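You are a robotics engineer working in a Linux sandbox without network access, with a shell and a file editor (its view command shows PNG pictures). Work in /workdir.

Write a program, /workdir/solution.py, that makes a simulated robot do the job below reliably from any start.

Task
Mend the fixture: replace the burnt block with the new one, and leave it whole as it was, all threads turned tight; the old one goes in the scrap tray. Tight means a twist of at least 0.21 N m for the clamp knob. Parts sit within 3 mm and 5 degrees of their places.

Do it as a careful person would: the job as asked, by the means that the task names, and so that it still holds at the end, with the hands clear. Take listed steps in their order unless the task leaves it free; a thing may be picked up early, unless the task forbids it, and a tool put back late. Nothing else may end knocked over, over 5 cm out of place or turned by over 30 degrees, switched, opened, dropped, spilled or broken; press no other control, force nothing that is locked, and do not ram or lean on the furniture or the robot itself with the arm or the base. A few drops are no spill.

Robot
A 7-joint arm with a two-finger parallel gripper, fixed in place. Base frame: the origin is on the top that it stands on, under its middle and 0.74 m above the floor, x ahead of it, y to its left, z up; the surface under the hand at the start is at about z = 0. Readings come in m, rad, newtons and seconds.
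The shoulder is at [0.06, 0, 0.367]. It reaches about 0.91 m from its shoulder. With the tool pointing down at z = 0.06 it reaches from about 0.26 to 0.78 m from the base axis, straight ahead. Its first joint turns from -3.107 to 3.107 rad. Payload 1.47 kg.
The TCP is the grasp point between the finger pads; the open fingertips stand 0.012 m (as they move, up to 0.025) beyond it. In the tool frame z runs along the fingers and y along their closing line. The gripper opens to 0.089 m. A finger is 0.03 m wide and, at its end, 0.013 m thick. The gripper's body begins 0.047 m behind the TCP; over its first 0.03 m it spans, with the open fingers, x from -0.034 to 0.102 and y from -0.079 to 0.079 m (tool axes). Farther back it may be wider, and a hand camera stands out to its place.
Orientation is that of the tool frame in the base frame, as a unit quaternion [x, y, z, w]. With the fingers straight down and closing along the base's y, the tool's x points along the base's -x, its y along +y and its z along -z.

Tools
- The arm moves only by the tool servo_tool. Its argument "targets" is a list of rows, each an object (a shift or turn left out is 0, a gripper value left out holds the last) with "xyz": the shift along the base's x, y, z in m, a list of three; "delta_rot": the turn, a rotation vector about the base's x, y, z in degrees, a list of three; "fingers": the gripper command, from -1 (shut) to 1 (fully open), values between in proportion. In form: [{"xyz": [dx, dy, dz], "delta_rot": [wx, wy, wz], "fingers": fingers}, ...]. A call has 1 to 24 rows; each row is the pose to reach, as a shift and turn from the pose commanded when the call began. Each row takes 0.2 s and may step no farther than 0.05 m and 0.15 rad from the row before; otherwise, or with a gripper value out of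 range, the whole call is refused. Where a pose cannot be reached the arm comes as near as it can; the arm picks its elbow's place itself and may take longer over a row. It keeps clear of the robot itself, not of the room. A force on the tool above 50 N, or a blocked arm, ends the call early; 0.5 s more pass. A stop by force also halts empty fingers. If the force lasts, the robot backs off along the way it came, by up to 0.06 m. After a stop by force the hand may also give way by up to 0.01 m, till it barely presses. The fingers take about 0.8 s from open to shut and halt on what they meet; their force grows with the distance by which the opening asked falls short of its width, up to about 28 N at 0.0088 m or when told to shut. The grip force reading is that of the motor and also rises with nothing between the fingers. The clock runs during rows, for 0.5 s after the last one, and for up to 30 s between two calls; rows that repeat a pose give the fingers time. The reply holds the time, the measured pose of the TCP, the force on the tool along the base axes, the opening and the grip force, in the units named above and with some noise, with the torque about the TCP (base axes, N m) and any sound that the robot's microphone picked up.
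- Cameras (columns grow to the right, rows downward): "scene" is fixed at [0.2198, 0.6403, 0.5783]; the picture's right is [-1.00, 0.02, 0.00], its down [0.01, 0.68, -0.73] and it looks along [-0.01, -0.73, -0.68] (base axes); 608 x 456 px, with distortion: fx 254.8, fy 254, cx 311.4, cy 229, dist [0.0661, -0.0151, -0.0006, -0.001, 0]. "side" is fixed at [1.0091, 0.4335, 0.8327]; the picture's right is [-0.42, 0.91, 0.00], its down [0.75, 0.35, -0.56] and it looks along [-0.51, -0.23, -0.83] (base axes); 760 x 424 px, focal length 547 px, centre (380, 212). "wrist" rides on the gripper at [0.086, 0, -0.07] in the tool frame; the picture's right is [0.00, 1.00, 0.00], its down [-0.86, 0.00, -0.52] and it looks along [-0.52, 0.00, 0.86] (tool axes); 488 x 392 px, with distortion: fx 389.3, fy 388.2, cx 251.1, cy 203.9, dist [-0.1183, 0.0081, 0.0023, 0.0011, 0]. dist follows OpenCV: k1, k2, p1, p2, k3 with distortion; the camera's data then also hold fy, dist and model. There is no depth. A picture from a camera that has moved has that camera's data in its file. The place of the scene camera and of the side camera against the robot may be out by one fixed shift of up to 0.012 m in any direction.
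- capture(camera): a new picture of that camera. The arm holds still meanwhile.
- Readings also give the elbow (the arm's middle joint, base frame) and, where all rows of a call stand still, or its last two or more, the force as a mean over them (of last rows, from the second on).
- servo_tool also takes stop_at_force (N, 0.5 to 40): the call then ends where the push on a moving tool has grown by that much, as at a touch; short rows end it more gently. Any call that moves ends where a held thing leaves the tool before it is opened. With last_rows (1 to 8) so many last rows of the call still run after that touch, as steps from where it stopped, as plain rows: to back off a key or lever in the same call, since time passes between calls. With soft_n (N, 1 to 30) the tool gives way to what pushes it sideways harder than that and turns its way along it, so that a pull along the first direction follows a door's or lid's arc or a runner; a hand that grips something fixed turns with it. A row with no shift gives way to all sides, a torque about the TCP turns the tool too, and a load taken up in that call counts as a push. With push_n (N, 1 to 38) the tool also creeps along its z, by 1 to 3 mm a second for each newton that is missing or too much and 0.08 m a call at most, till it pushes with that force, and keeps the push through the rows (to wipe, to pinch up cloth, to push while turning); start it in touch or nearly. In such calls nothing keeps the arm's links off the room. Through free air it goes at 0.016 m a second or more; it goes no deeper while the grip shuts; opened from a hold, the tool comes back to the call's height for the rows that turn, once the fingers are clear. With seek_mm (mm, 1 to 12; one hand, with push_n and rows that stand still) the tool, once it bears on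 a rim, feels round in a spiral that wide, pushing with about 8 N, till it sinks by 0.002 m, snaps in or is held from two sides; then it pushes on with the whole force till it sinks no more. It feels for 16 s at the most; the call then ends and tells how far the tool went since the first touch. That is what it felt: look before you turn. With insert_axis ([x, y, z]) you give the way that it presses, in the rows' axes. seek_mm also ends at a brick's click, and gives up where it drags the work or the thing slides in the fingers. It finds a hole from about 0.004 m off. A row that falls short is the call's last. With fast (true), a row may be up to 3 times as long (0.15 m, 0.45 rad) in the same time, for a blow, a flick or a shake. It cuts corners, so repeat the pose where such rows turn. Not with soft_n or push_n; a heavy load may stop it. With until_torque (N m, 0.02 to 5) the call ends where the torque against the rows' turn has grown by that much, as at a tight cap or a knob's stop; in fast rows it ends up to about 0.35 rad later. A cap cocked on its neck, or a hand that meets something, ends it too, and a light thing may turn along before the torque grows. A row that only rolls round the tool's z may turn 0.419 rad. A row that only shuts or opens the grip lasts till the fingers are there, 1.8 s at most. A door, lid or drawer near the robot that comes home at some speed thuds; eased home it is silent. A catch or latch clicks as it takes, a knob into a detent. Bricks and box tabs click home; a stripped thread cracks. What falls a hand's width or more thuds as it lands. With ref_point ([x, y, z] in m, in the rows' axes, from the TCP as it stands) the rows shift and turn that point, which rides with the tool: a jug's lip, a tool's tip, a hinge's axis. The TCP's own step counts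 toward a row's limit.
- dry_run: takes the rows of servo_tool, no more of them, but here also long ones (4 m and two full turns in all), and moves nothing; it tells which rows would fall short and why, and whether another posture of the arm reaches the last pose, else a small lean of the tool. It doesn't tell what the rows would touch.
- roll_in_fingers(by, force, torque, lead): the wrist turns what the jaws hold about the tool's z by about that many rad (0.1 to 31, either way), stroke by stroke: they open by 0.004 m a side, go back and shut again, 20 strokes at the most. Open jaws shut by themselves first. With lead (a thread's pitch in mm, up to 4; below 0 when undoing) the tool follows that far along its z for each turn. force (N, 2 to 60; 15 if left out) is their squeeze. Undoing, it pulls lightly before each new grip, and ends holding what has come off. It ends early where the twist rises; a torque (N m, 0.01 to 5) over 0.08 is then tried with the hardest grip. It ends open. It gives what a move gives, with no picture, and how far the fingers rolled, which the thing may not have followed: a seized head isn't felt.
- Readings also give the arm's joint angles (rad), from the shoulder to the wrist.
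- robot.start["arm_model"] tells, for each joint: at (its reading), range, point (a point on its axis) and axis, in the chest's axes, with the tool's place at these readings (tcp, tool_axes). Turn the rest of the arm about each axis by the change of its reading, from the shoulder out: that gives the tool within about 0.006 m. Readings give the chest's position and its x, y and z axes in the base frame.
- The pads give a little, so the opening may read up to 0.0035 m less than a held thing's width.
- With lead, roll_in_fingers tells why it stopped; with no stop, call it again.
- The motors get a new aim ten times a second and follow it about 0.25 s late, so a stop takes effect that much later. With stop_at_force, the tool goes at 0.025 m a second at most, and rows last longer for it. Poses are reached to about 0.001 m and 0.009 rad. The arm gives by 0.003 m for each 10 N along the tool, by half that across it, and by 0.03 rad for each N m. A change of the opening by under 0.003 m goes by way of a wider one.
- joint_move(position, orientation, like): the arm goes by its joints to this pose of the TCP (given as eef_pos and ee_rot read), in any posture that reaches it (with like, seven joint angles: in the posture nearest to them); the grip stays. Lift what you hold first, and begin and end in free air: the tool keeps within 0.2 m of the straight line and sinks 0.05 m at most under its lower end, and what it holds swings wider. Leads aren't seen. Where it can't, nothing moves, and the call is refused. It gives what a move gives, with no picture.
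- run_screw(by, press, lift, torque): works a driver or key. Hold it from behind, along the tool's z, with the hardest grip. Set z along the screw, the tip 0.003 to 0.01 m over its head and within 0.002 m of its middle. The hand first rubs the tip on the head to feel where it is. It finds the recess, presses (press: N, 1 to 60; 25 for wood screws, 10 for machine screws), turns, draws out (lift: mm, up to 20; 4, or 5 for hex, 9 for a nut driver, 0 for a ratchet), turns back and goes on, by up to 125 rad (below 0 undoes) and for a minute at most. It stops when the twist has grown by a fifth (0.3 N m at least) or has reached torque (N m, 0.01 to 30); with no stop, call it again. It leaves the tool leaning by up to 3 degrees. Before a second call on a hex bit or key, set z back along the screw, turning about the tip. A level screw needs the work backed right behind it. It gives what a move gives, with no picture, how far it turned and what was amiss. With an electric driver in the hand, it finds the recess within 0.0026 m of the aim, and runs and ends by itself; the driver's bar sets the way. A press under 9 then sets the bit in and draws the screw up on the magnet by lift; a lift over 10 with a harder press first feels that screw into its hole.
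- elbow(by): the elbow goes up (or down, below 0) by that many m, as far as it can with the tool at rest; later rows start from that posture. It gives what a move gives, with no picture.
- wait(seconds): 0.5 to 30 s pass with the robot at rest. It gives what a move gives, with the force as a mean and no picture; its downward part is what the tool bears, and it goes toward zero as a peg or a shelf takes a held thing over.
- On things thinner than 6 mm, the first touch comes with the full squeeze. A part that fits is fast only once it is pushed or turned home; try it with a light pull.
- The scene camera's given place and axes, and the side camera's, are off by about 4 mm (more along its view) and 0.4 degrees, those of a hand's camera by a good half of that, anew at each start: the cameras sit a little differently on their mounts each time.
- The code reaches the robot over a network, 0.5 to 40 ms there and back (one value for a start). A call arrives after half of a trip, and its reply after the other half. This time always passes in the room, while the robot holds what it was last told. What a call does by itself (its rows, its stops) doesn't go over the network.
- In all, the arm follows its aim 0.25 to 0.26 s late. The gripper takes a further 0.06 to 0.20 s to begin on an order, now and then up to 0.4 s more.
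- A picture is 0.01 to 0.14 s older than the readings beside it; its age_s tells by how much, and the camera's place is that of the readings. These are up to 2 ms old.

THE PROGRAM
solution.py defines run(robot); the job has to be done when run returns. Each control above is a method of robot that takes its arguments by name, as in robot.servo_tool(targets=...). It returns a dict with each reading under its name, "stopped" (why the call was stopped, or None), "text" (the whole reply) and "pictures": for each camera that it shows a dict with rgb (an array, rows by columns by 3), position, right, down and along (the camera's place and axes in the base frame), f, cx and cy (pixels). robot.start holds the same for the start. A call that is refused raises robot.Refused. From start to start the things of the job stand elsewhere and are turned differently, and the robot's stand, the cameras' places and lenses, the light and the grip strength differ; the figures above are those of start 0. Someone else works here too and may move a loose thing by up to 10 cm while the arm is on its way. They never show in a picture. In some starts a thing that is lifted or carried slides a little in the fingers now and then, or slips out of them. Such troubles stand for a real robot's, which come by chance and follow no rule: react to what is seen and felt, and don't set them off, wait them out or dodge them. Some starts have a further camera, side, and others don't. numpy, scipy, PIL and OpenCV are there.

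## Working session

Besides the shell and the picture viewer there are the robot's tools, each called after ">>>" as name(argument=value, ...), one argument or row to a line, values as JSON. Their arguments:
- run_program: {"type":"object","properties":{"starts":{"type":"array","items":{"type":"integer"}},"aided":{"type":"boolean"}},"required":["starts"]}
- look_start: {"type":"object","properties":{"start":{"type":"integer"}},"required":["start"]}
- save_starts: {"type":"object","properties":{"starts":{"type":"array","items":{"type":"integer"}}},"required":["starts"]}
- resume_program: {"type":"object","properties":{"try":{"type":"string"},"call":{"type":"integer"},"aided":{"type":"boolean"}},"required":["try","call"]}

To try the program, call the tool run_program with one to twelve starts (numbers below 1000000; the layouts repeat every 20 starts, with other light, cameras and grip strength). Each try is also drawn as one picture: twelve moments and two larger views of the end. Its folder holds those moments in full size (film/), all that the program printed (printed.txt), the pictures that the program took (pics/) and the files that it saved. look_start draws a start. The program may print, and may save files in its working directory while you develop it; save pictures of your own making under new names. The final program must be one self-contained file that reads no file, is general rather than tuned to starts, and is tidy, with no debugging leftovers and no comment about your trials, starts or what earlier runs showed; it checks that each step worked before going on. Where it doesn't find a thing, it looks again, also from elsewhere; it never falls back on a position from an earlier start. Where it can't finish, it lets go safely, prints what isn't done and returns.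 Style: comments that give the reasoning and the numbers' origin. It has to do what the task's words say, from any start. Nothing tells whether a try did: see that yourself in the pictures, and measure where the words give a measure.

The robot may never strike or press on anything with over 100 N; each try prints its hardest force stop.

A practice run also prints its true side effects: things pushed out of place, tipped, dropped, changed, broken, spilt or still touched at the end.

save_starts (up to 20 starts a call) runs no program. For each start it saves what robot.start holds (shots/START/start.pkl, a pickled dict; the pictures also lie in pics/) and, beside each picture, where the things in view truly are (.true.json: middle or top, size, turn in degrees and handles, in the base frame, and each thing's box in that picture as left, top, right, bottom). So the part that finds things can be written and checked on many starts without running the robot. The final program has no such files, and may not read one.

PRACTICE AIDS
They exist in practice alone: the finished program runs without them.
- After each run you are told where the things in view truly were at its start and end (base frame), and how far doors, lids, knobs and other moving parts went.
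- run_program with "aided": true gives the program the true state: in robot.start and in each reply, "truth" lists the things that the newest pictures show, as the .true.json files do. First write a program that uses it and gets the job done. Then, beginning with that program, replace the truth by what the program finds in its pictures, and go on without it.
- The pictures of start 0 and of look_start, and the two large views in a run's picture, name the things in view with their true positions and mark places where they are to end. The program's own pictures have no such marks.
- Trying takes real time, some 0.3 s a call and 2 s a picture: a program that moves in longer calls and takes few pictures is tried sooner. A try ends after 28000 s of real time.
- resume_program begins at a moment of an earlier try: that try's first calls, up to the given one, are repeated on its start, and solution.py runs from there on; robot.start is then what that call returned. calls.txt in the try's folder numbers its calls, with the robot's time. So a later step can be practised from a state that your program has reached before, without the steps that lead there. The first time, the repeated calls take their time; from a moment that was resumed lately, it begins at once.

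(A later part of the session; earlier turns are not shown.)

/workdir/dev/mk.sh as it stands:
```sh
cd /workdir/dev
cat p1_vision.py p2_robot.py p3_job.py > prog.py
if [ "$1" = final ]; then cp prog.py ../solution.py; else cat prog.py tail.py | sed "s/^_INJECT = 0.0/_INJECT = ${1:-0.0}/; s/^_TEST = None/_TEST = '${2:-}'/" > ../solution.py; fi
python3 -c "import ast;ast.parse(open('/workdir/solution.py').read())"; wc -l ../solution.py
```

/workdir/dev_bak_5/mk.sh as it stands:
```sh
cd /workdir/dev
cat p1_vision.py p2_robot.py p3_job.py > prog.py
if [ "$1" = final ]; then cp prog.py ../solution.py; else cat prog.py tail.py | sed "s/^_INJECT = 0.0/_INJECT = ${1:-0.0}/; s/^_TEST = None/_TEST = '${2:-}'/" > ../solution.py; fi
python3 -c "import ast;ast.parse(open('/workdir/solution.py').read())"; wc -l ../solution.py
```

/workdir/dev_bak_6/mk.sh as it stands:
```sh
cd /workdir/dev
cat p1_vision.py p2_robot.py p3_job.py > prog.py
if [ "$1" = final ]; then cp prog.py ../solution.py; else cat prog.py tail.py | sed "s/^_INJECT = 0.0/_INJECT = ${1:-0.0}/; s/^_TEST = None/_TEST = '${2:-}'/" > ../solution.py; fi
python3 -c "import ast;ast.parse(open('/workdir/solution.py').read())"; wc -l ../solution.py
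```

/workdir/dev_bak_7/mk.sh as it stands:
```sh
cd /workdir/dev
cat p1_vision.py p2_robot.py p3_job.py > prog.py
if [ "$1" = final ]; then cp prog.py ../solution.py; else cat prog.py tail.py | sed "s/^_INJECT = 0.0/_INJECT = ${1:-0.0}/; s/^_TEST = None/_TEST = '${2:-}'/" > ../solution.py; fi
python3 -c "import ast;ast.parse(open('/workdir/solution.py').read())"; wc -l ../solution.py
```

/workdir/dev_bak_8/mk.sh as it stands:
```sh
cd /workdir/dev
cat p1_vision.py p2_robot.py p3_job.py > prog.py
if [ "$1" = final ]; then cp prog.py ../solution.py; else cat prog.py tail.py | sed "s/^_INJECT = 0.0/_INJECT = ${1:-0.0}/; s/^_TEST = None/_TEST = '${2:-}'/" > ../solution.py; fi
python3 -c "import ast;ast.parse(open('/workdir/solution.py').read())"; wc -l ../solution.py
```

View /tmp/a.png

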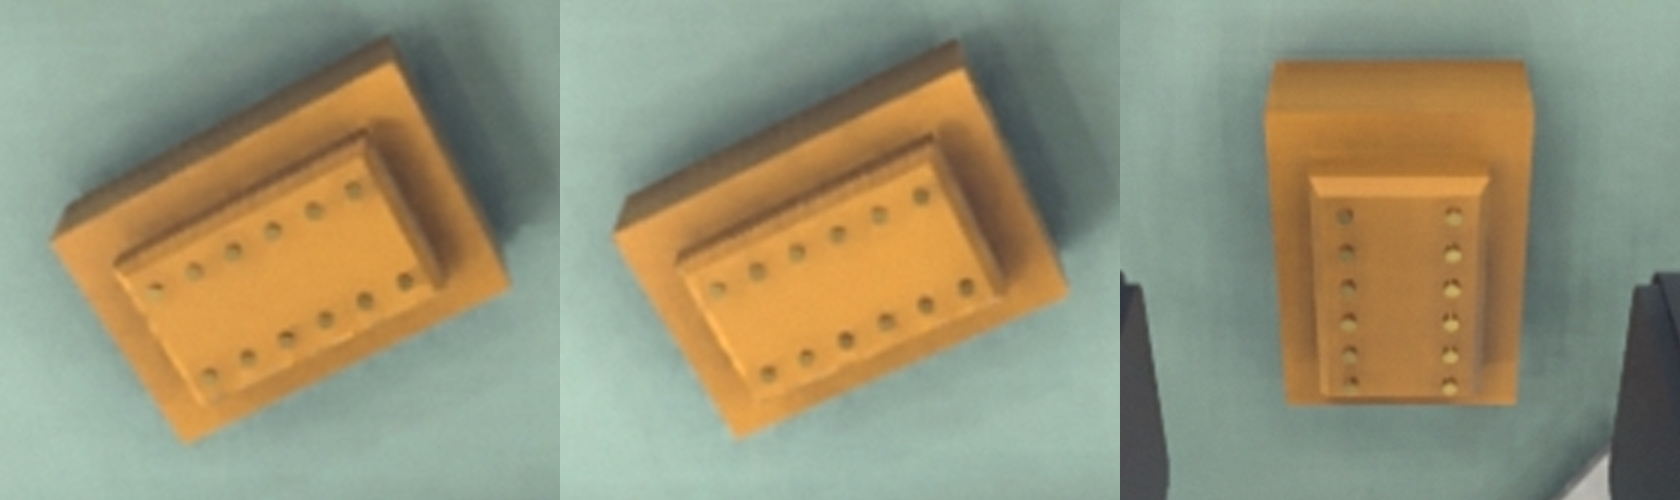

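>>> run_program(
  starts=[1070,1071,1072,1073,1074,1075,1076,1077,1078,1079],
  aided=false,
)

```text
start 1070: the program ran to its end; ended at 683 s after 265 calls; force stops 0; side effects: none; picture: runs/060_start1070/film.png
truly, at the start (base frame, m): block middle [0.409, 0.197, 0.026], turned 45.0 degrees; block middle [0.282, 0.056, 0.01], turned -119.0 degrees; guide plate middle [0.445, 0.233, 0.036], turned 45.0 degrees; clamp knob middle [0.445, 0.233, 0.057], turned 45.0 degrees; burnt block middle [0.482, 0.27, 0.026], turned 45.0 degrees; scrap top [0.67, 0.339, 0.004], turned 72.0 degrees; exchange stand middle [0.2, 0.144, 0.005], turned 22.0 degrees
truly, at the end (base frame, m): block middle [0.408, 0.197, 0.026], turned 45.0 degrees; block middle [0.482, 0.27, 0.026], turned -135.0 degrees; guide plate middle [0.445, 0.233, 0.036], turned 44.0 degrees; clamp knob middle [0.445, 0.233, 0.057], turned -52.0 degrees; burnt block middle [0.669, 0.336, 0.014], turned 73.0 degrees; scrap top [0.67, 0.339, 0.004], turned 72.0 degrees; fixture leaflet middle [0.351, 0.521, 0.133], turned 63.0 degrees; scrap tray middle [0.67, 0.339, 0.014], turned 72.0 degrees
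done: find the fixture, the new block and the tray
done: take the knob off
done: take the plate off
the burnt block has slipped out of the fingers; trying again
done: scrap the burnt block
the new block has slipped out of the fingers; trying again
done: fit the new block
done: check the other block
done: put the plate on
done: put the knob on and tighten it
The fixture is mended; the knob took 0.38 N m.

start 1071: the program ran to its end; ended at 739 s after 285 calls; force stops 0; side effects: none; picture: runs/060_start1071/film.png
truly, at the start (base frame, m): block middle [0.472, 0.25, 0.026], turned -180.0 degrees; block middle [0.667, 0.131, 0.01], turned 39.0 degrees; guide plate middle [0.42, 0.25, 0.036], turned -180.0 degrees; clamp knob middle [0.42, 0.25, 0.057], turned -180.0 degrees; burnt block middle [0.368, 0.25, 0.026], turned -180.0 degrees; scrap top [0.16, 0.29, 0.004], turned 160.0 degrees; scrap tray middle [0.16, 0.29, 0.014], turned 160.0 degrees; exchange stand middle [0.585, 0.132, 0.005], turned -177.0 degrees
truly, at the end (base frame, m): block middle [0.472, 0.25, 0.026], turned 180.0 degrees; block middle [0.368, 0.25, 0.026], turned 0.0 degrees; guide plate middle [0.42, 0.251, 0.036], turned 180.0 degrees; clamp knob middle [0.42, 0.25, 0.057], turned 103.0 degrees; burnt block middle [0.16, 0.29, 0.014], turned -111.0 degrees; scrap top [0.16, 0.29, 0.004], turned 160.0 degrees; exchange stand middle [0.585, 0.132, 0.005], turned -177.0 degrees; fixture leaflet middle [0.449, -0.062, 0.133], turned -171.0 degrees; scrap tray middle [0.16, 0.29, 0.014], turned 160.0 degrees
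the fixture could not be measured; trying again
the fixture could not be measured; trying again
done: find the fixture, the new block and the tray
done: take the knob off
done: take the plate off
done: scrap the burnt block
done: fit the new block
done: check the other block
done: put the plate on
done: put the knob on and tighten it
The fixture is mended; the knob took 0.36 N m.

start 1072: the program ran to its end; ended at 629 s after 231 calls; force stops 0; side effects: none; picture: runs/060_start1072/film.png
truly, at the start (base frame, m): block middle [0.409, 0.126, 0.026], turned 45.0 degrees; block middle [0.384, 0.238, 0.01], turned -157.0 degrees; guide plate middle [0.445, 0.163, 0.036], turned 45.0 degrees; clamp knob middle [0.445, 0.163, 0.057], turned 45.0 degrees; burnt block middle [0.482, 0.199, 0.026], turned 45.0 degrees; scrap top [0.652, 0.392, 0.004], turned 47.0 degrees; fixture leaflet middle [0.325, 0.441, 0.133], turned 48.0 degrees; scrap tray middle [0.652, 0.392, 0.014], turned 47.0 degrees; exchange stand middle [0.227, 0.135, 0.005], turned 47.0 degrees
truly, at the end (base frame, m): block middle [0.408, 0.126, 0.026], turned 45.0 degrees; block middle [0.482, 0.199, 0.026], turned -135.0 degrees; guide plate middle [0.445, 0.163, 0.036], turned 45.0 degrees; clamp knob middle [0.445, 0.163, 0.057], turned -36.0 degrees; burnt block middle [0.65, 0.39, 0.014], turned 45.0 degrees; scrap top [0.652, 0.392, 0.004], turned 47.0 degrees; fixture leaflet middle [0.325, 0.441, 0.133], turned 48.0 degrees; exchange stand middle [0.227, 0.135, 0.005], turned 47.0 degrees
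done: find the fixture, the new block and the tray
done: take the knob off
done: take the plate off
done: scrap the burnt block
done: fit the new block
done: check the other block
done: put the plate on
done: put the knob on and tighten it
The fixture is mended; the knob took 0.36 N m.

start 1073: the program ran to its end; ended at 706 s after 257 calls; force stops 0; side effects: none; picture: runs/060_start1073/film.png
truly, at the start (base frame, m): block middle [0.522, 0.25, 0.026], turned -180.0 degrees; block middle [0.694, 0.338, 0.01], turned 112.0 degrees; guide plate middle [0.47, 0.25, 0.036], turned -180.0 degrees; clamp knob middle [0.47, 0.25, 0.057], turned -180.0 degrees; burnt block middle [0.418, 0.25, 0.026], turned -180.0 degrees; scrap top [0.183, 0.269, 0.004], turned 170.0 degrees; exchange stand middle [0.658, 0.217, 0.005], turned -168.0 degrees; fixture leaflet middle [0.472, -0.068, 0.133], turned 176.0 degrees; scrap tray middle [0.183, 0.269, 0.014], turned 170.0 degrees
truly, at the end (base frame, m): block middle [0.522, 0.25, 0.026], turned 180.0 degrees; block middle [0.418, 0.25, 0.026], turned 0.0 degrees; guide plate middle [0.47, 0.251, 0.036], turned 179.0 degrees; clamp knob middle [0.47, 0.25, 0.057], turned 95.0 degrees; burnt block middle [0.181, 0.273, 0.014], turned -98.0 degrees; scrap top [0.183, 0.269, 0.004], turned 170.0 degrees; exchange stand middle [0.658, 0.217, 0.005], turned -168.0 degrees; fixture leaflet middle [0.472, -0.068, 0.133], turned 176.0 degrees
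done: find the fixture, the new block and the tray
done: take the knob off
done: take the plate off
done: scrap the burnt block
done: fit the new block
done: check the other block
done: put the plate on
done: put the knob on and tighten it
The fixture is mended; the knob took 0.40 N m.

start 1074: the program ran to its end; ended at 712 s after 288 calls; force stops 0; side effects: none; picture: runs/060_start1074/film.png
truly, at the start (base frame, m): block middle [0.25, -0.572, 0.026], turned 90.0 degrees; block middle [0.259, -0.728, 0.01], turned 26.0 degrees; guide plate middle [0.25, -0.52, 0.036], turned 90.0 degrees; clamp knob middle [0.25, -0.52, 0.057], turned 90.0 degrees; burnt block middle [0.25, -0.468, 0.026], turned 90.0 degrees; scrap top [0.274, -0.263, 0.004], turned 74.0 degrees; scrap tray middle [0.274, -0.263, 0.014], turned 74.0 degrees
truly, at the end (base frame, m): block middle [0.25, -0.572, 0.026], turned 90.0 degrees; block middle [0.25, -0.468, 0.026], turned 90.0 degrees; guide plate middle [0.25, -0.519, 0.036], turned 89.0 degrees; clamp knob middle [0.25, -0.52, 0.057], turned -1.0 degrees; burnt block middle [0.275, -0.262, 0.014], turned 75.0 degrees; scrap top [0.274, -0.263, 0.004], turned 74.0 degrees; exchange stand middle [0.138, -0.636, 0.005], turned 82.0 degrees; fixture leaflet middle [-0.076, -0.503, 0.133], turned 79.0 degrees; scrap tray middle [0.274, -0.263, 0.014], turned 74.0 degrees
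done: find the fixture, the new block and the tray
done: take the knob off
done: take the plate off
done: scrap the burnt block
done: fit the new block
done: check the other block
done: put the plate on
done: put the knob on and tighten it
The fixture is mended; the knob took 0.39 N m.

start 1075: the program ran to its end; ended at 645 s after 229 calls; force stops 0; side effects: none; picture: runs/060_start1075/film.png
truly, at the start (base frame, m): block middle [0.409, 0.197, 0.026], turned 45.0 degrees; block middle [0.505, 0.058, 0.01], turned 44.0 degrees; guide plate middle [0.445, 0.233, 0.036], turned 45.0 degrees; clamp knob middle [0.445, 0.233, 0.057], turned 45.0 degrees; burnt block middle [0.482, 0.27, 0.026], turned 45.0 degrees; scrap top [0.653, 0.365, 0.004], turned 19.0 degrees; fixture leaflet middle [0.326, 0.505, 0.133], turned 45.0 degrees; exchange stand middle [0.187, 0.206, 0.005], turned 48.0 degrees
truly, at the end (base frame, m): block middle [0.408, 0.197, 0.026], turned 45.0 degrees; block middle [0.482, 0.27, 0.026], turned 45.0 degrees; guide plate middle [0.445, 0.234, 0.036], turned 44.0 degrees; clamp knob middle [0.445, 0.233, 0.057], turned -41.0 degrees; burnt block middle [0.652, 0.366, 0.014], turned 20.0 degrees; scrap top [0.653, 0.365, 0.004], turned 19.0 degrees; fixture leaflet middle [0.326, 0.505, 0.133], turned 45.0 degrees; scrap tray middle [0.653, 0.365, 0.014], turned 19.0 degrees
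done: find the fixture, the new block and the tray
done: take the knob off
done: take the plate off
done: scrap the burnt block
done: fit the new block
done: check the other block
done: put the plate on
done: put the knob on and tighten it
The fixture is mended; the knob took 0.38 N m.

start 1076: the program ran to its end; ended at 654 s after 251 calls; force stops 0; side effects: none; picture: runs/060_start1076/film.png
truly, at the start (base frame, m): block middle [0.428, -0.25, 0.026], turned 0.0 degrees; block middle [0.297, -0.206, 0.01], turned -3.0 degrees; guide plate middle [0.48, -0.25, 0.036], turned 0.0 degrees; clamp knob middle [0.48, -0.25, 0.057], turned 0.0 degrees; burnt block middle [0.532, -0.25, 0.026], turned 0.0 degrees; scrap top [0.685, -0.294, 0.004], turned -1.0 degrees; exchange stand middle [0.195, -0.237, 0.005], turned -32.0 degrees
truly, at the end (base frame, m): block middle [0.428, -0.25, 0.026], turned 0.0 degrees; block middle [0.532, -0.25, 0.026], turned 0.0 degrees; guide plate middle [0.48, -0.25, 0.036], turned -1.0 degrees; clamp knob middle [0.48, -0.25, 0.057], turned -101.0 degrees; burnt block middle [0.684, -0.292, 0.014], turned -1.0 degrees; scrap top [0.685, -0.294, 0.004], turned -1.0 degrees; scrap tray middle [0.685, -0.294, 0.014], turned -1.0 degrees
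done: find the fixture, the new block and the tray
done: take the knob off
done: take the plate off
done: scrap the burnt block
done: fit the new block
done: check the other block
done: put the plate on
done: put the knob on and tighten it
The fixture is mended; the knob took 0.37 N m.

start 1077: the program ran to its end; ended at 668 s after 275 calls; force stops 0; side effects: none; picture: runs/060_start1077/film.png
truly, at the start (base frame, m): block middle [0.25, -0.572, 0.026], turned 90.0 degrees; block middle [0.197, -0.681, 0.01], turned 81.0 degrees; guide plate middle [0.25, -0.52, 0.036], turned 90.0 degrees; clamp knob middle [0.25, -0.52, 0.057], turned 90.0 degrees; burnt block middle [0.25, -0.468, 0.026], turned 90.0 degrees; scrap top [0.292, -0.233, 0.004], turned 95.0 degrees; scrap tray middle [0.292, -0.233, 0.014], turned 95.0 degrees
truly, at the end (base frame, m): block middle [0.25, -0.572, 0.026], turned 89.0 degrees; block middle [0.25, -0.468, 0.026], turned 90.0 degrees; guide plate middle [0.25, -0.52, 0.036], turned 89.0 degrees; clamp knob middle [0.25, -0.52, 0.057], turned -25.0 degrees; burnt block middle [0.291, -0.232, 0.014], turned 94.0 degrees; scrap top [0.292, -0.233, 0.004], turned 95.0 degrees; fixture leaflet middle [-0.058, -0.556, 0.133], turned 73.0 degrees; exchange stand middle [0.266, -0.775, 0.005], turned 85.0 degrees
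done: find the fixture, the new block and the tray
done: take the knob off
done: take the plate off
done: scrap the burnt block
done: fit the new block
done: check the other block
done: put the plate on
done: put the knob on and tighten it
The fixture is mended; the knob took 0.36 N m.

start 1078: the program ran to its end; ended at 732 s after 391 calls; force stops 0; side effects: none; picture: runs/060_start1078/film.png
truly, at the start (base frame, m): block middle [0.572, 0.25, 0.026], turned -180.0 degrees; block middle [0.483, 0.143, 0.01], turned -111.0 degrees; guide plate middle [0.52, 0.25, 0.036], turned -180.0 degrees; clamp knob middle [0.52, 0.25, 0.057], turned -180.0 degrees; burnt block middle [0.468, 0.25, 0.026], turned -180.0 degrees; scrap top [0.332, 0.209, 0.004], turned -168.0 degrees; scrap tray middle [0.332, 0.209, 0.014], turned -168.0 degrees
truly, at the end (base frame, m): block middle [0.572, 0.25, 0.026], turned 180.0 degrees; block middle [0.468, 0.25, 0.026], turned -180.0 degrees; guide plate middle [0.258, 0.369, 0.006], turned -177.0 degrees; clamp knob middle [0.423, 0.373, 0.015], turned 150.0 degrees; burnt block middle [0.336, 0.208, 0.014], turned -165.0 degrees; scrap top [0.332, 0.209, 0.004], turned -168.0 degrees; fixture leaflet middle [0.518, -0.012, 0.133], turned 179.0 degrees; scrap tray middle [0.332, 0.209, 0.014], turned -168.0 degrees
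done: find the fixture, the new block and the tray
done: take the knob off
done: take the plate off
done: scrap the burnt block
the new block is no longer as it was; trying again
the new block is no longer as it was; trying again
the new block is no longer as it was; trying again
the new block is no longer as it was; trying again
the new block did not go in; trying again
Stopped: it kept going wrong. Not done: fit the new block, check the other block, put the plate on, put the knob on and tighten it.

start 1079: the program ran to its end; ended at 706 s after 276 calls; force stops 0; side effects: none; picture: runs/060_start1079/film.png
truly, at the start (base frame, m): block middle [0.378, 0.1, 0.026], turned 0.0 degrees; block middle [0.197, 0.269, 0.01], turned 161.0 degrees; guide plate middle [0.43, 0.1, 0.036], turned 0.0 degrees; clamp knob middle [0.43, 0.1, 0.057], turned 0.0 degrees; burnt block middle [0.482, 0.1, 0.026], turned 0.0 degrees; scrap top [0.712, 0.132, 0.004], turned -16.0 degrees; fixture leaflet middle [0.485, 0.362, 0.133], turned -8.0 degrees; exchange stand middle [0.213, 0.115, 0.005], turned -2.0 degrees; scrap tray middle [0.712, 0.132, 0.014], turned -16.0 degrees
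truly, at the end (base frame, m): block middle [0.378, 0.1, 0.026], turned 0.0 degrees; block middle [0.482, 0.1, 0.026], turned 180.0 degrees; guide plate middle [0.429, 0.1, 0.036], turned -1.0 degrees; clamp knob middle [0.43, 0.1, 0.057], turned -93.0 degrees; burnt block middle [0.71, 0.133, 0.014], turned -16.0 degrees; scrap top [0.712, 0.132, 0.004], turned -16.0 degrees; fixture leaflet middle [0.485, 0.362, 0.133], turned -8.0 degrees; exchange stand middle [0.213, 0.115, 0.005], turned -2.0 degrees
done: find the fixture, the new block and the tray
done: take the knob off
done: take the plate off
done: scrap the burnt block
done: fit the new block
done: check the other block
the guide plate is no longer as it was; trying again
done: put the plate on
done: put the knob on and tighten it
The fixture is mended; the knob took 0.37 N m.
```

```bash
cd /workdir; ls runs/060_start1078 runs/060_start1078/pics | head -100 | tr '\n' ' '; echo; cut -c1-150 runs/060_start1078/calls.txt | sed -n '100,200p' | awk '{printf "%s | ", $0} NR%4==0 {print ""}'
```

```text
runs/060_start1078: calls.txt film film.png pics printed.txt solution.py  runs/060_start1078/pics: 000_scene.json 000_scene.png 000_side.json 000_side.png 000_wrist.json 000_wrist.png 006_wrist.json 006_wrist.png 009_wrist.json 009_wrist.png 011_wrist.json 011_wrist.png 014_wrist.json 014_wrist.png 017_wrist.json 017_wrist.png 021_wrist.json 021_wrist.png 025_wrist.json 025_wrist.png 027_wrist.json 027_wrist.png 031_wrist.json 031_wrist.png 044_wrist.json 044_wrist.png 056_wrist.json 056_wrist.png 074_wrist.json 074_wrist.png 082_wrist.json 082_wrist.png 084_wrist.json 084_wrist.png 087_wrist.json 087_wrist.png 095_wrist.json 095_wrist.png 102_wrist.json 102_wrist.png 104_wrist.json 104_wrist.png 106_wrist.json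 106_wrist.png 110_wrist.json 110_wrist.png 117_wrist.json 117_wrist.png 124_wrist.json 124_wrist.png 126_wrist.json 126_wrist.png 128_wrist.json 128_wrist.png 131_wrist.json 131_wrist.png 133_wrist.json 133_wrist.png 136_wrist.json 136_wrist.png 150_wrist.json 150_wrist.png 163_wrist.json 163_wrist.png 166_wrist.json 166_wrist.png 180_wrist.json 180_wrist.png 192_wrist.json 192_wrist.png 195_wrist.json 195_wrist.png 201_wrist.json 201_wrist.png 212_wrist.json 212_wrist.png 215_wrist.json 215_wrist.png 222_wrist.json 222_wrist.png 231_wrist.json 231_wrist.png 234_wrist.json 234_wrist.png 237_wrist.json 237_wrist.png 239_wrist.json 239_wrist.png 242_wrist.json 242_wrist.png 252_wrist.json 
100 327.4 s servo_tool | 101 330.1 s servo_tool | 102 331.2 s servo_tool | 103 332.9 s servo_tool | 
104 334.2 s servo_tool | 105 334.3 s capture | 106 336.2 s servo_tool | 107 336.2 s capture | 
108 339.6 s servo_tool | 109 339.7 s capture | 110 341.9 s servo_tool | 111 345.7 s servo_tool | 
112 345.7 s capture | 113 347.9 s servo_tool | 114 347.9 s capture | 115 349.0 s servo_tool | 
116 350.1 s servo_tool | 117 350.1 s capture | 118 352.3 s servo_tool | 119 353.0 s servo_tool | 
120 353.7 s servo_tool | 121 354.4 s servo_tool | 122 355.2 s servo_tool | 123 355.9 s servo_tool | 
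124 356.6 s servo_tool | 125 357.3 s servo_tool | 126 358.7 s servo_tool | 127 360.0 s servo_tool | 
128 364.0 s servo_tool | 129 364.9 s elbow | 130 364.9 s capture | 131 367.6 s servo_tool | 
132 368.3 s servo_tool | 133 369.0 s servo_tool | 134 369.8 s servo_tool | 135 370.5 s servo_tool | 
136 371.2 s servo_tool | 137 372.3 s servo_tool | 138 377.8 s servo_tool | 139 378.9 s servo_tool | 
140 380.6 s servo_tool | 141 382.0 s servo_tool | 142 382.1 s capture | 143 383.2 s servo_tool | 
144 384.3 s servo_tool | 145 384.3 s capture | 146 386.4 s servo_tool | 147 387.2 s servo_tool | 
148 387.9 s servo_tool | 149 388.6 s servo_tool | 150 389.4 s servo_tool | 151 390.1 s servo_tool | 
152 390.8 s servo_tool | 153 391.5 s servo_tool | 154 392.6 s servo_tool | 155 394.0 s servo_tool | 
156 394.9 s servo_tool | 157 395.9 s elbow | 158 395.9 s capture | 159 398.4 s servo_tool | 
160 399.2 s servo_tool | 161 399.9 s servo_tool | 162 400.6 s servo_tool | 163 401.7 s servo_tool | 
164 406.8 s servo_tool | 165 407.9 s servo_tool | 166 409.8 s servo_tool | 167 410.8 s servo_tool | 
168 412.3 s servo_tool | 169 412.3 s capture | 170 413.6 s servo_tool | 171 414.7 s servo_tool | 
172 414.8 s capture | 173 416.9 s servo_tool | 174 417.6 s servo_tool | 175 418.9 s servo_tool | 
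176 420.3 s servo_tool | 177 421.2 s servo_tool | 178 421.2 s capture | 179 423.7 s servo_tool | 
180 424.4 s servo_tool | 181 425.2 s servo_tool | 182 426.1 s servo_tool | 183 427.2 s servo_tool | 
184 432.4 s servo_tool | 185 433.5 s servo_tool | 186 435.2 s servo_tool | 187 436.7 s servo_tool | 
188 436.7 s capture | 189 437.8 s servo_tool | 190 438.9 s servo_tool | 191 439.0 s capture | 
192 441.2 s servo_tool | 193 441.9 s servo_tool | 194 443.5 s servo_tool | 195 444.8 s servo_tool | 
196 445.7 s servo_tool | 197 446.6 s elbow | 198 446.6 s capture | 199 449.0 s servo_tool | 
200 449.7 s servo_tool | 
```

View /workdir/runs/060_start1078/film.png

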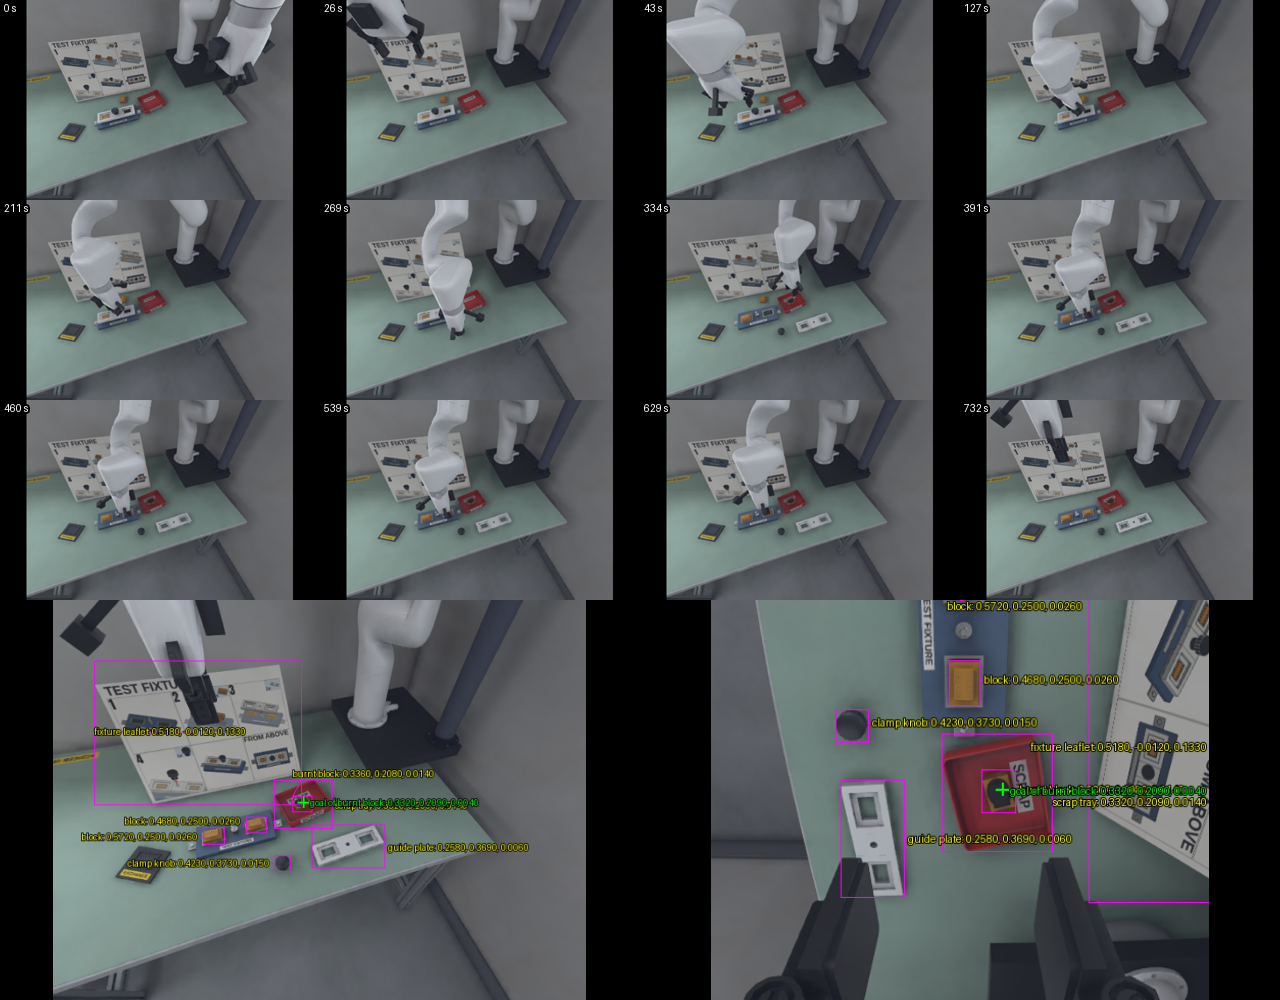

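```bash
cd /workdir; cp solution.py /tmp/solution_final_060.py; bash dev/mk.sh
```

```text
2124 ../solution.py
```

>>> run_program(
  starts=[1078,1071],
  aided=true,
)

```text
start 1078: the program ran to its end; ended at 810 s after 456 calls; force stops 0; side effects: none; picture: runs/061_start1078/film.png
truly, at the start (base frame, m): block middle [0.572, 0.25, 0.026], turned -180.0 degrees; block middle [0.483, 0.143, 0.01], turned -111.0 degrees; guide plate middle [0.52, 0.25, 0.036], turned -180.0 degrees; clamp knob middle [0.52, 0.25, 0.057], turned -180.0 degrees; burnt block middle [0.468, 0.25, 0.026], turned -180.0 degrees; scrap top [0.332, 0.209, 0.004], turned -168.0 degrees; scrap tray middle [0.332, 0.209, 0.014], turned -168.0 degrees
truly, at the end (base frame, m): block middle [0.572, 0.25, 0.026], turned -180.0 degrees; block middle [0.468, 0.25, 0.026], turned 180.0 degrees; guide plate middle [0.267, 0.353, 0.006], turned -177.0 degrees; clamp knob middle [0.423, 0.372, 0.015], turned 151.0 degrees; burnt block middle [0.337, 0.207, 0.014], turned -164.0 degrees; scrap top [0.332, 0.209, 0.004], turned -168.0 degrees; fixture leaflet middle [0.518, -0.012, 0.133], turned 179.0 degrees; scrap tray middle [0.332, 0.209, 0.014], turned -168.0 degrees
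#78 the guide plate is no longer as it was; trying again
#127 the new block is no longer as it was; trying again
#219 the new block did not go in; trying again
#455 Stopped: it kept going wrong. Not done: fit the new block, check the other block, put the plate on, put the knob on and tighten it.
cpu 68 calls 456

start 1071: the program ran to its end; ended at 331 s after 265 calls; force stops 0; side effects: none; picture: runs/061_start1071/film.png
truly, at the start (base frame, m): block middle [0.472, 0.25, 0.026], turned -180.0 degrees; block middle [0.667, 0.131, 0.01], turned 39.0 degrees; guide plate middle [0.42, 0.25, 0.036], turned -180.0 degrees; clamp knob middle [0.42, 0.25, 0.057], turned -180.0 degrees; burnt block middle [0.368, 0.25, 0.026], turned -180.0 degrees; scrap top [0.16, 0.29, 0.004], turned 160.0 degrees; scrap tray middle [0.16, 0.29, 0.014], turned 160.0 degrees; exchange stand middle [0.585, 0.132, 0.005], turned -177.0 degrees
truly, at the end (base frame, m): block middle [0.472, 0.25, 0.026], turned -180.0 degrees; block middle [0.667, 0.131, 0.01], turned 39.0 degrees; guide plate middle [0.42, 0.25, 0.036], turned -180.0 degrees; clamp knob middle [0.42, 0.25, 0.057], turned -180.0 degrees; burnt block middle [0.368, 0.25, 0.026], turned -180.0 degrees; scrap top [0.16, 0.29, 0.004], turned 160.0 degrees; exchange stand middle [0.585, 0.132, 0.005], turned -177.0 degrees; fixture leaflet middle [0.449, -0.062, 0.133], turned -171.0 degrees; scrap tray middle [0.16, 0.29, 0.014], turned 160.0 degrees
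#20 the fixture could not be measured; trying again
#56 the knob is caught; trying again
#67 the knob is caught; trying again
#79 the knob is caught; trying again
#94 the knob is caught; trying again
#106 the knob is caught; trying again
#123 the knob is caught; trying again
#135 the knob is caught; trying again
#148 the knob is caught; trying again
#166 the knob is caught; trying again
#180 the knob is caught; trying again
#199 the knob is caught; trying again
#212 the knob is caught; trying again
#225 the knob is caught; trying again
#238 the knob is caught; trying again
#252 the knob is caught; trying again
#264 the knob is caught; trying again
#264 Stopped: it kept going wrong. Not done: take the knob off, take the plate off, scrap the burnt block, fit the new block, check the other block, put the plate on, put the knob on and tighten it.
cpu 33 calls 265
```

```bash
cd /workdir; cut -c1-230 runs/061_start1071/log.txt | head -60
```

```text
   #1 t=1.1 servo_tool {} [0.4155, 0.3354, 0.365] j7 -2.38 force: [0.3, -0.9, -0.1] | mean force: [-0.02, 0.23, -0.39] | wrist_torque: [0.01, 0.0, -0.02] | width: 0.0887 | grasp_force: 0.1
   #2 at [0.4153, 0.3352, 0.3693] [0.63, 0.038, 0.129, 1.873, -0.005, 1.23, -2.381] lack -0.0
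   #3 at [0.4137, 0.2461, 0.3702] [0.548, -0.155, 0.056, 2.086, 0.009, 1.211, -2.365] lack 0.003
   #5 at [0.4144, 0.246, 0.3706] [0.436, -0.152, 0.161, 2.077, 0.024, 1.216, -0.808] lack -0.002
   #7 at [0.4142, 0.2461, 0.3699] [0.323, -0.157, 0.269, 2.08, 0.04, 1.215, 0.757] lack -0.002
   #9 at [0.414, 0.246, 0.3698] [0.201, -0.168, 0.382, 2.086, 0.059, 1.21, 2.304] lack -0.0
   #11 at [0.3845, 0.2262, 0.1697] [0.192, 0.045, 0.412, 2.51, -0.023, 0.592, 2.368] lack -0.001
   #13 at [0.4666, 0.282, 0.1706] [0.113, 0.356, 0.508, 2.124, -0.26, 0.723, 0.977] lack 0.003
   #14 t=28.3 elbow {'by': 0.0062398911695501465} [0.4666, 0.2825, 0.1707] j7 0.94 force: [-0.9, -0.3, -0.4] | wrist_torque: [0.04, 0.02, 0.01] | width: 0.0887 | grasp_force: 0.1
   #16 at [0.4662, 0.2817, 0.1698] [-0.044, 0.394, 0.672, 2.124, -0.36, 0.735, -0.531] lack 0.008
   #17 t=33.5 elbow {'by': 0.010780428445935738} [0.4662, 0.2818, 0.17] j7 -0.67 force: [-0.4, 0.0, -0.2] | wrist_torque: [0.0, 0.01, 0.0] | width: 0.0887 | grasp_force: 0.1
   #19 at [0.3845, 0.2256, 0.1695] [0.033, 0.045, 0.571, 2.515, -0.038, 0.586, -2.328] lack 0.003
the fixture could not be measured; trying again
   #21 t=39.1 servo_tool {} [0.3845, 0.2257, 0.1695] j7 -2.33 force: [0.0, 0.1, 0.3] | mean force: [-0.16, -0.09, -0.01] | wrist_torque: [0.0, -0.01, 0.0] | width: 0.0887 | grasp_force: 0.0
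   #22 at [0.3841, 0.2266, 0.3706] [0.073, -0.314, 0.475, 2.199, 0.154, 1.223, -2.487] lack 0.004
   #23 t=42.1 elbow {'by': 0.007279962156811923} [0.3842, 0.227, 0.3701] j7 -2.42 force: [0.6, 0.0, 0.7] | wrist_torque: [-0.02, 0.01, 0.0] | width: 0.0887 | grasp_force: 0.1
   #24 at [0.415, 0.246, 0.3698] [0.33, -0.154, 0.262, 2.077, 0.037, 1.216, -2.388] lack -0.001
   #26 at [0.4136, 0.245, 0.37] [0.225, -0.171, 0.353, 2.091, 0.07, 1.208, -0.848] lack 0.003
   #28 at [0.414, 0.2459, 0.37] [0.11, -0.168, 0.466, 2.077, 0.079, 1.222, 0.723] lack 0.001
   #30 at [0.4142, 0.2467, 0.3701] [-0.016, -0.182, 0.578, 2.079, 0.112, 1.218, 2.26] lack 0.002
   #32 at [0.3833, 0.2223, 0.1703] [-0.07, 0.038, 0.67, 2.522, -0.054, 0.59, 2.398] lack 0.0
   #34 at [0.4675, 0.2785, 0.1705] [-0.14, 0.421, 0.764, 2.122, -0.426, 0.752, 1.091] lack 0.012
   #35 t=71.5 elbow {'by': 0.015173945367332738} [0.4675, 0.2787, 0.1704] j7 0.90 force: [-0.6, 0.5, 1.0] | wrist_torque: [0.01, 0.03, -0.03] | width: 0.0887 | grasp_force: 0.1
   #37 at [0.4661, 0.2785, 0.1691] [0.04, 0.365, 0.576, 2.135, -0.298, 0.721, -0.572] lack 0.006
   #38 t=76.8 elbow {'by': 0.009391247041497627} [0.4662, 0.2785, 0.1692] j7 -0.69 force: [0.4, -0.1, 0.0] | wrist_torque: [0.02, -0.02, 0.0] | width: 0.0887 | grasp_force: 0.0
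   #40 at [0.3848, 0.2232, 0.1703] [0.113, 0.037, 0.487, 2.52, -0.031, 0.585, -2.335] lack -0.001
 survey: frame [423.3, 250.0, -0.0] yaw 2.4 tilt 0.0  ERR [3.3, -0.0, -0.0] dyaw 2.4 truetilt 0 corr [-6.7  2.5 -1.8] [-0.52  0.78 -1.97] 
  leaflet [450.8, -68.9, -0.0] yaw -169.9 tilt 0.0 
  tray [151.7, 288.0, 0.0] yaw 161.0 tilt 0.0 
  new [665.4, 128.4, 0.0] yaw 37.0 tilt 0.0 pocket -52
done: find the fixture, the new block and the tray
   #42 at [0.4302, 0.2395, 0.1568] [0.176, 0.215, 0.391, 2.346, -0.14, 0.602, -1.501] lack -0.0
      like 0.96 edges 0.96 colour 0.94
 #43 recognise1 knob 0.96 [417.5, 250.4, 43.2] yaw -6.1 tilt 0.0 ERR [-2.5, 0.4, 1.2] dyaw -6.1 truetilt 0
   #44 t=87.4 servo_tool {} [0.4301, 0.2396, 0.1569] j7 -1.50 force: [0.6, -0.5, -0.7] | mean force: [-0.15, 0.13, 0.08] | wrist_torque: [0.01, -0.02, 0.03] | width: 0.0521 | grasp_force: 0.1
   #45 at [0.4184, 0.2514, 0.1084] [0.314, 0.333, 0.278, 2.363, -0.199, 0.466, -1.232] lack 0.002
      like 0.74 edges 0.74 colour 0.93
 #46 close_on knob [418.5, 250.1, 41.2] yaw -6.1 tilt 0.0 ERR [-1.5, 0.1, -0.8] dyaw -6.1 truetilt 0 lean [-0. -0.  0.] twist -1.38 w 0.032
   #51 settled [-0.2 -0.2  0. ] [ 0.1 -0.2 -0. ]
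   #52 t=95.4 servo_tool {} [0.4197, 0.2505, 0.0767] j7 -1.19 force: [3.7, 1.2, 0.8] | mean force: [1.54, 0.67, -0.01] | wrist_torque: [0.05, -0.02, -0.01] | width: 0.0317 | grasp_force: 27.3
   #53 t=96.6 servo_tool {'stop_at_force': 15} [0.4197, 0.2505, 0.0767] j7 -1.19 force: [1.6, 1.3, -0.1] | wrist_torque: [-0.03, 0.02, 0.09] | width: 0.0317 | grasp_force: 27.3 | stopped in row 3: the force on the tool changed by 
 #54 let_go knob [419.8, 250.6, 41.2] yaw -5.9 tilt 0.0
   #55 t=99.1 servo_tool {} [0.4183, 0.2492, 0.0766] j7 -1.18 force: [0.2, -1.1, 0.1] | mean force: [0.8, 0.69, -0.32] | wrist_torque: [0.01, -0.01, 0.0] | width: 0.0513 | grasp_force: 0.0
the knob is caught; trying again
   #57 at [0.4223, 0.2381, 0.156] [0.272, 0.19, 0.304, 2.374, -0.099, 0.59, -1.187] lack 0.002
      like 0.95 edges 0.95 colour 0.92
 #58 recognise1 knob 0.95 [417.9, 251.4, 43.2] yaw -6.0 tilt 0.0 ERR [-2.1, 1.4, 1.2] dyaw -6.0 truetilt 0
   #59 t=103.8 servo_tool {} [0.4222, 0.2382, 0.1557] j7 -1.19 force: [0.3, 0.0, -0.2] | mean force: [-0.17, 0.0, 0.03] | wrist_torque: [-0.02, 0.0, -0.01] | width: 0.0513 | grasp_force: 0.1
   #60 at [0.4183, 0.2526, 0.1095] [0.309, 0.332, 0.286, 2.363, -0.213, 0.466, -1.211] lack 0.001
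      like 0.98 edges 0.98 colour 0.92
 #61 close_on knob [418.1, 251.5, 42.9] yaw -6.0 tilt 0.0 ERR [-1.9, 1.5, 0.9] dyaw -6.0 truetilt 0 lean [-0. -0.  0.] twist -1.38 w 0.032
   #62 settled [0.4 0.1 0.5] [ 0.4 -0.1  0.1]
   #63 t=108.6 servo_tool {} [0.4191, 0.2522, 0.0779] j7 -1.20 force: [1.9, 0.6, -0.3] | mean force: [1.16, 0.59, 0.06] | wrist_torque: [0.01, -0.04, 0.01] | width: 0.0319 | grasp_force: 28.0
   #64 t=109.6 servo_tool {'stop_at_force': 15} [0.4191, 0.2522, 0.0779] j7 -1.20 force: [0.4, 0.8, 0.6] | wrist_torque: [0.04, -0.11, -0.01] | width: 0.0319 | grasp_force: 28.0 | stopped in row 2: the force on the tool changed by
 #65 let_go knob [419.1, 252.0, 42.9] yaw -5.8 tilt 0.1
   #66 t=112.1 servo_tool {} [0.4191, 0.2514, 0.0778] j7 -1.20 force: [-0.8, 0.4, 0.1] | mean force: [0.38, 0.46, 0.04] | wrist_torque: [-0.02, 0.0, -0.06] | width: 0.0527 | grasp_force: 0.0
the knob is caught; trying again
   #68 at [0.4223, 0.2415, 0.1579] [0.258, 0.192, 0.326, 2.367, -0.119, 0.6, -1.185] lack -0.001
      like 0.97 edges 0.97 colour 0.93
 #69 recognise1 knob 0.97 [417.7, 251.4, 43.3] yaw -10.0 tilt 0.0 ERR [-2.3, 1.4, 1.3] dyaw -10.0 truetilt 0
```

```bash
cd /workdir; grep -v ' at \[\|servo_tool\|elbow\|roll_in' runs/061_start1078/log.txt | cut -c1-200 | head -100
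```

```text
 survey: frame [516.4, 249.8, -0.0] yaw 3.2 tilt 0.0  ERR [-3.6, -0.2, -0.0] dyaw 3.2 truetilt 0 corr [-4.4 -2.4  1.3] [-0.11  1.94 -2.54] 
  leaflet [508.1, -18.6, -0.0] yaw 178.1 tilt 0.0 
  tray [326.6, 207.4, 0.0] yaw 13.0 tilt 0.0 
  new [483.4, 135.8, 0.0] yaw 69.0 tilt 0.0 pocket -52
done: find the fixture, the new block and the tray
      like 0.98 edges 0.98 colour 0.95
 #23 recognise1 knob 0.98 [516.5, 249.7, 42.3] yaw 0.6 tilt 0.0 ERR [-3.5, -0.3, 0.3] dyaw 0.6 truetilt 0
   #34 settled [ 0.  1. -0.] [-0.3  0.2 -0.1]
      like 1.00 edges 1.00 colour 0.96
 #40 recognise1 knob 1.00 [516.4, 249.9, 45.4] yaw 2.1 tilt 0.0 ERR [-3.6, -0.1, 0.4] dyaw -7.9 truetilt 0
   #44 settled [-0.3 -0.3  0.2] [ 0.1 -0.3 -0.1]
      like 0.99 edges 0.99 colour 0.95
 #50 recognise1 knob 0.99 [516.2, 250.1, 48.9] yaw -0.1 tilt 0.0 ERR [-3.8, 0.1, 0.9] dyaw -21.1 truetilt 0
   #60 settled [ 0.5  0.3 -0.2] [ 0.4 -0.5  0.1]
      like 0.81 edges 0.81 colour 0.95
 #66 grip knob True [ 1.8 -3.  35.9] pitch 0.4 ERR [-2.8, -2.1, -0.3] dyaw 7.9 truetilt 0
 #68 let_go knob [420.7, 370.0, 0.4] yaw -21.0 tilt 0.2
      like 1.00 edges 1.00 colour 0.94
 #73 recognise1 knob 1.00 [419.6, 370.6, 0.0] yaw -20.7 tilt 0.0 ERR [-3.4, -1.4, 0.0] dyaw 8.3 truetilt 0
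done: take the knob off
      like 1.00 edges 1.00 colour 0.87
 #75 recognise1 guide plate 1.00 [516.9, 250.4, 30.0] yaw 3.3 tilt 0.0 ERR [-3.1, 0.4, -0.0] dyaw 3.3 truetilt 0
      like 0.54 edges 0.54 colour 0.83
the guide plate is no longer as it was; trying again
      like 0.95 edges 0.95 colour 0.85
 #80 recognise1 guide plate 0.95 [521.1, 252.7, 30.0] yaw 3.3 tilt 0.0 ERR [1.1, 2.7, 0.0] dyaw 3.3 truetilt 0
      like 0.96 edges 0.96 colour 0.84
 #83 close_on guide plate [522.0, 252.7, 30.0] yaw 3.2 tilt 0.0 ERR [2.0, 2.7, -0.0] dyaw 3.2 truetilt 0 lean [ 0.  0. -0.] twist 0.44 w 0.054
   #88 settled [-0.2  0.1 -0.1] [ 0.2  0.3 -0.4]
      like 0.30 edges 0.30 colour 0.80
 #92 grip guide plate False [ 0.3 -0.  25.1] pitch -0.1 ERR [2.5, 0.5, -0.7] dyaw 0.6 truetilt 0
 #94 let_go guide plate [270.0, 353.5, 0.3] yaw 3.6 tilt 0.4
      like 1.00 edges 1.00 colour 0.86
 #98 recognise1 guide plate 1.00 [268.3, 355.7, 0.0] yaw 6.1 tilt 0.0 ERR [1.3, 2.7, 0.0] dyaw 3.1 truetilt 0
done: take the plate off
      like 0.83 edges 0.83 colour 0.95
 #100 recognise1 burnt block 0.92 [470.8, 252.1, 15.9] yaw 3.7 tilt 0.0 ERR [2.8, 2.1, -0.1] dyaw 2.7 truetilt 0
      like 0.99 edges 0.99 colour 1.00
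 #103 recognise1 scrap tray 0.99 [334.0, 210.3, 0.0] yaw 15.6 tilt 0.0 ERR [2.0, 1.3, -0.2] dyaw 3.6 truetilt 0
      like 0.79 edges 0.79 colour 0.93
 #106 close_on burnt block [470.1, 252.7, 16.0] yaw 3.7 tilt 0.0 ERR [2.1, 2.7, -0.0] dyaw 2.7 truetilt 0 lean [ 0.  0. -0.] twist 0.49 w 0.030
   #110 settled [-0.3  0.   0.6] [ 0.1  0.2 -0.1]
      like 0.48 edges 0.48 colour 0.90
 #114 grip burnt block True [-4.1 -2.2 36.1] pitch 1.9 ERR [-2.2, 1.3, -3.9] dyaw 3.2 truetilt 0
 #116 let_go burnt block [334.9, 208.8, 0.0] yaw 18.3 tilt 0.2
      like 0.78 edges 0.78 colour 0.89
 #120 recognise1 burnt block 0.87 [337.6, 210.9, 3.8] yaw 18.8 tilt 0.4 ERR [0.7, 3.9, -0.2] dyaw 2.8 truetilt 0
      like 0.94 edges 0.94 colour 1.00
 #122 recognise1 scrap tray 0.94 [332.4, 210.9, 0.0] yaw 15.5 tilt 0.0 ERR [0.4, 1.9, -0.2] dyaw 3.5 truetilt 0
done: scrap the burnt block
      like 0.61 edges 0.61 colour 0.73
 #124 recognise1 new block 0.99 [483.9, 145.6, -0.0] yaw 72.0 tilt 0.0 ERR [0.9, 2.6, -0.0] dyaw 3.0 truetilt 0
      like 0.37 edges 0.37 colour 0.76
the new block is no longer as it was; trying again
      like 0.96 edges 0.96 colour 0.96
 #129 recognise1 new block 0.96 [480.4, 145.0, -0.0] yaw 72.0 tilt 0.0 ERR [-2.6, 2.0, -0.0] dyaw 3.0 truetilt 0
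      like 0.97 edges 0.97 colour 0.93
 #132 close_on new block [480.8, 145.0, -0.0] yaw 72.0 tilt 0.0 ERR [-2.2, 2.0, -0.0] dyaw 3.0 truetilt 0 lean [-0.  0.  0.] twist -0.92 w 0.030
   #136 settled [ 0.4 -0.2  0.3] [ 0.  -0.   0.2]
      like 0.60 edges 0.60 colour 0.93
 #140 grip new block True [-2.1 -0.2 33.8] pitch 1.4 ERR [-0.1, -0.3, -1.5] dyaw 2.1 truetilt 0
   #142 settled [ 0.2 -0.  -0.2] [-0.2 -0.3 -0.4]
 #144 let_go new block [467.8, 249.9, 15.1] yaw 2.3 tilt 0.7
      like 0.99 edges 0.99 colour 0.97
 #149 recognise1 new block 0.99 [469.0, 252.9, 15.9] yaw 3.3 tilt 0.0 ERR [1.0, 2.9, -0.1] dyaw 3.3 truetilt 0
      like 0.99 edges 0.99 colour 0.96
 #153 close_on new block [468.7, 252.6, 14.6] yaw 3.3 tilt 0.0 ERR [0.7, 2.6, -1.4] dyaw 3.3 truetilt 0 lean [ 0.  0. -0.] twist 0.50 w 0.030
   #156 settled [-0.1 -0.4  0.1] [-0.   0.2 -0.2]
      like 0.49 edges 0.49 colour 0.94
 #160 grip new block True [-1.8 -2.7 32.3] pitch 1.9 ERR [-0.6, 2.5, -2.2] dyaw 2.9 truetilt 0
   #168 settled [ 0.1 -0.5  0.5] [-0.2  0.4 -0.1]
 #170 let_go new block [466.7, 252.1, 14.3] yaw 2.6 tilt 1.4
      like 0.98 edges 0.98 colour 0.97
 #174 recognise1 new block 0.98 [468.9, 253.0, 16.0] yaw 3.2 tilt 0.0 ERR [0.9, 3.0, 0.0] dyaw 3.2 truetilt 0
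      like 0.99 edges 0.99 colour 0.94
 #177 close_on new block [468.7, 252.1, 14.8] yaw 3.2 tilt 0.0 ERR [0.7, 2.1, -1.2] dyaw 3.2 truetilt 0 lean [ 0.  0. -0.] twist 0.50 w 0.030
   #185 settled [-0.2  0.4  0.9] [ 0.1  0.1 -0.2]
      like 0.65 edges 0.65 colour 0.94
 #189 grip new block True [-2.2 -2.7 33.9] pitch 1.9 ERR [-0.4, 2.4, -2.0] dyaw 2.6 truetilt 0
   #192 settled [ 0.3 -0.3 -0.6] [-0.2 -0.1 -0.3]
 #194 let_go new block [466.7, 252.4, 13.7] yaw 2.4 tilt 1.0
      like 0.99 edges 0.99 colour 0.97
 #198 recognise1 new block 0.99 [469.3, 253.0, 15.7] yaw 3.2 tilt 0.0 ERR [1.3, 3.0, -0.3] dyaw 3.2 truetilt 0
      like 0.97 edges 0.97 colour 0.94
 #201 close_on new block [469.4, 252.4, 15.5] yaw 3.2 tilt 0.0 ERR [1.4, 2.4, -0.5] dyaw 3.2 truetilt 0 lean [ 0.  0. -0.] twist 0.50 w 0.030
   #207 settled [ 0.   0.4 -0.7] [ 0. -0.  0.]
      like 0.55 edges 0.55 colour 0.95
 #211 grip new block True [-3.3 -2.5 33.2] pitch 2.4 ERR [-1.5, 2.3, -2.4] dyaw 2.7 truetilt 0
   #216 settled [-0.1 -0.4 -0.3] [-0.  -0.3  0. ]
the new block did not go in; trying again
      like 0.83 edges 0.83 colour 0.93
 #221 grip new block True [-2.8 -3.  32.7] pitch 2.3 ERR [-0.8, 2.9, -2.5] dyaw 3.3 truetilt 2
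   #222 settled [-0.2  0.2  0. ] [-0.1 -0.2 -0. ]
 #224 let_go new block [466.6, 252.8, 14.5] yaw 3.3 tilt 1.0
      like 0.98 edges 0.98 colour 0.97
 #228 recognise1 new block 0.98 [469.1, 253.2, 15.8] yaw 3.5 tilt 0.0 ERR [1.1, 3.2, -0.2] dyaw 3.5 truetilt 0
      like 0.74 edges 0.74 colour 0.96
 #231 close_on new block [468.0, 252.1, 13.8] yaw 3.7 tilt 1.7 ERR [0.3, 2.2, -2.2] dyaw 3.7 truetilt 0 lean [ 0.  2. -0.] twist 0.49 w 0.030
   #235 settled [ 0.2 -0.4 -0.7] [-0.3 -0.3 -0. ]
      like 0.55 edges 0.55 colour 0.95
```

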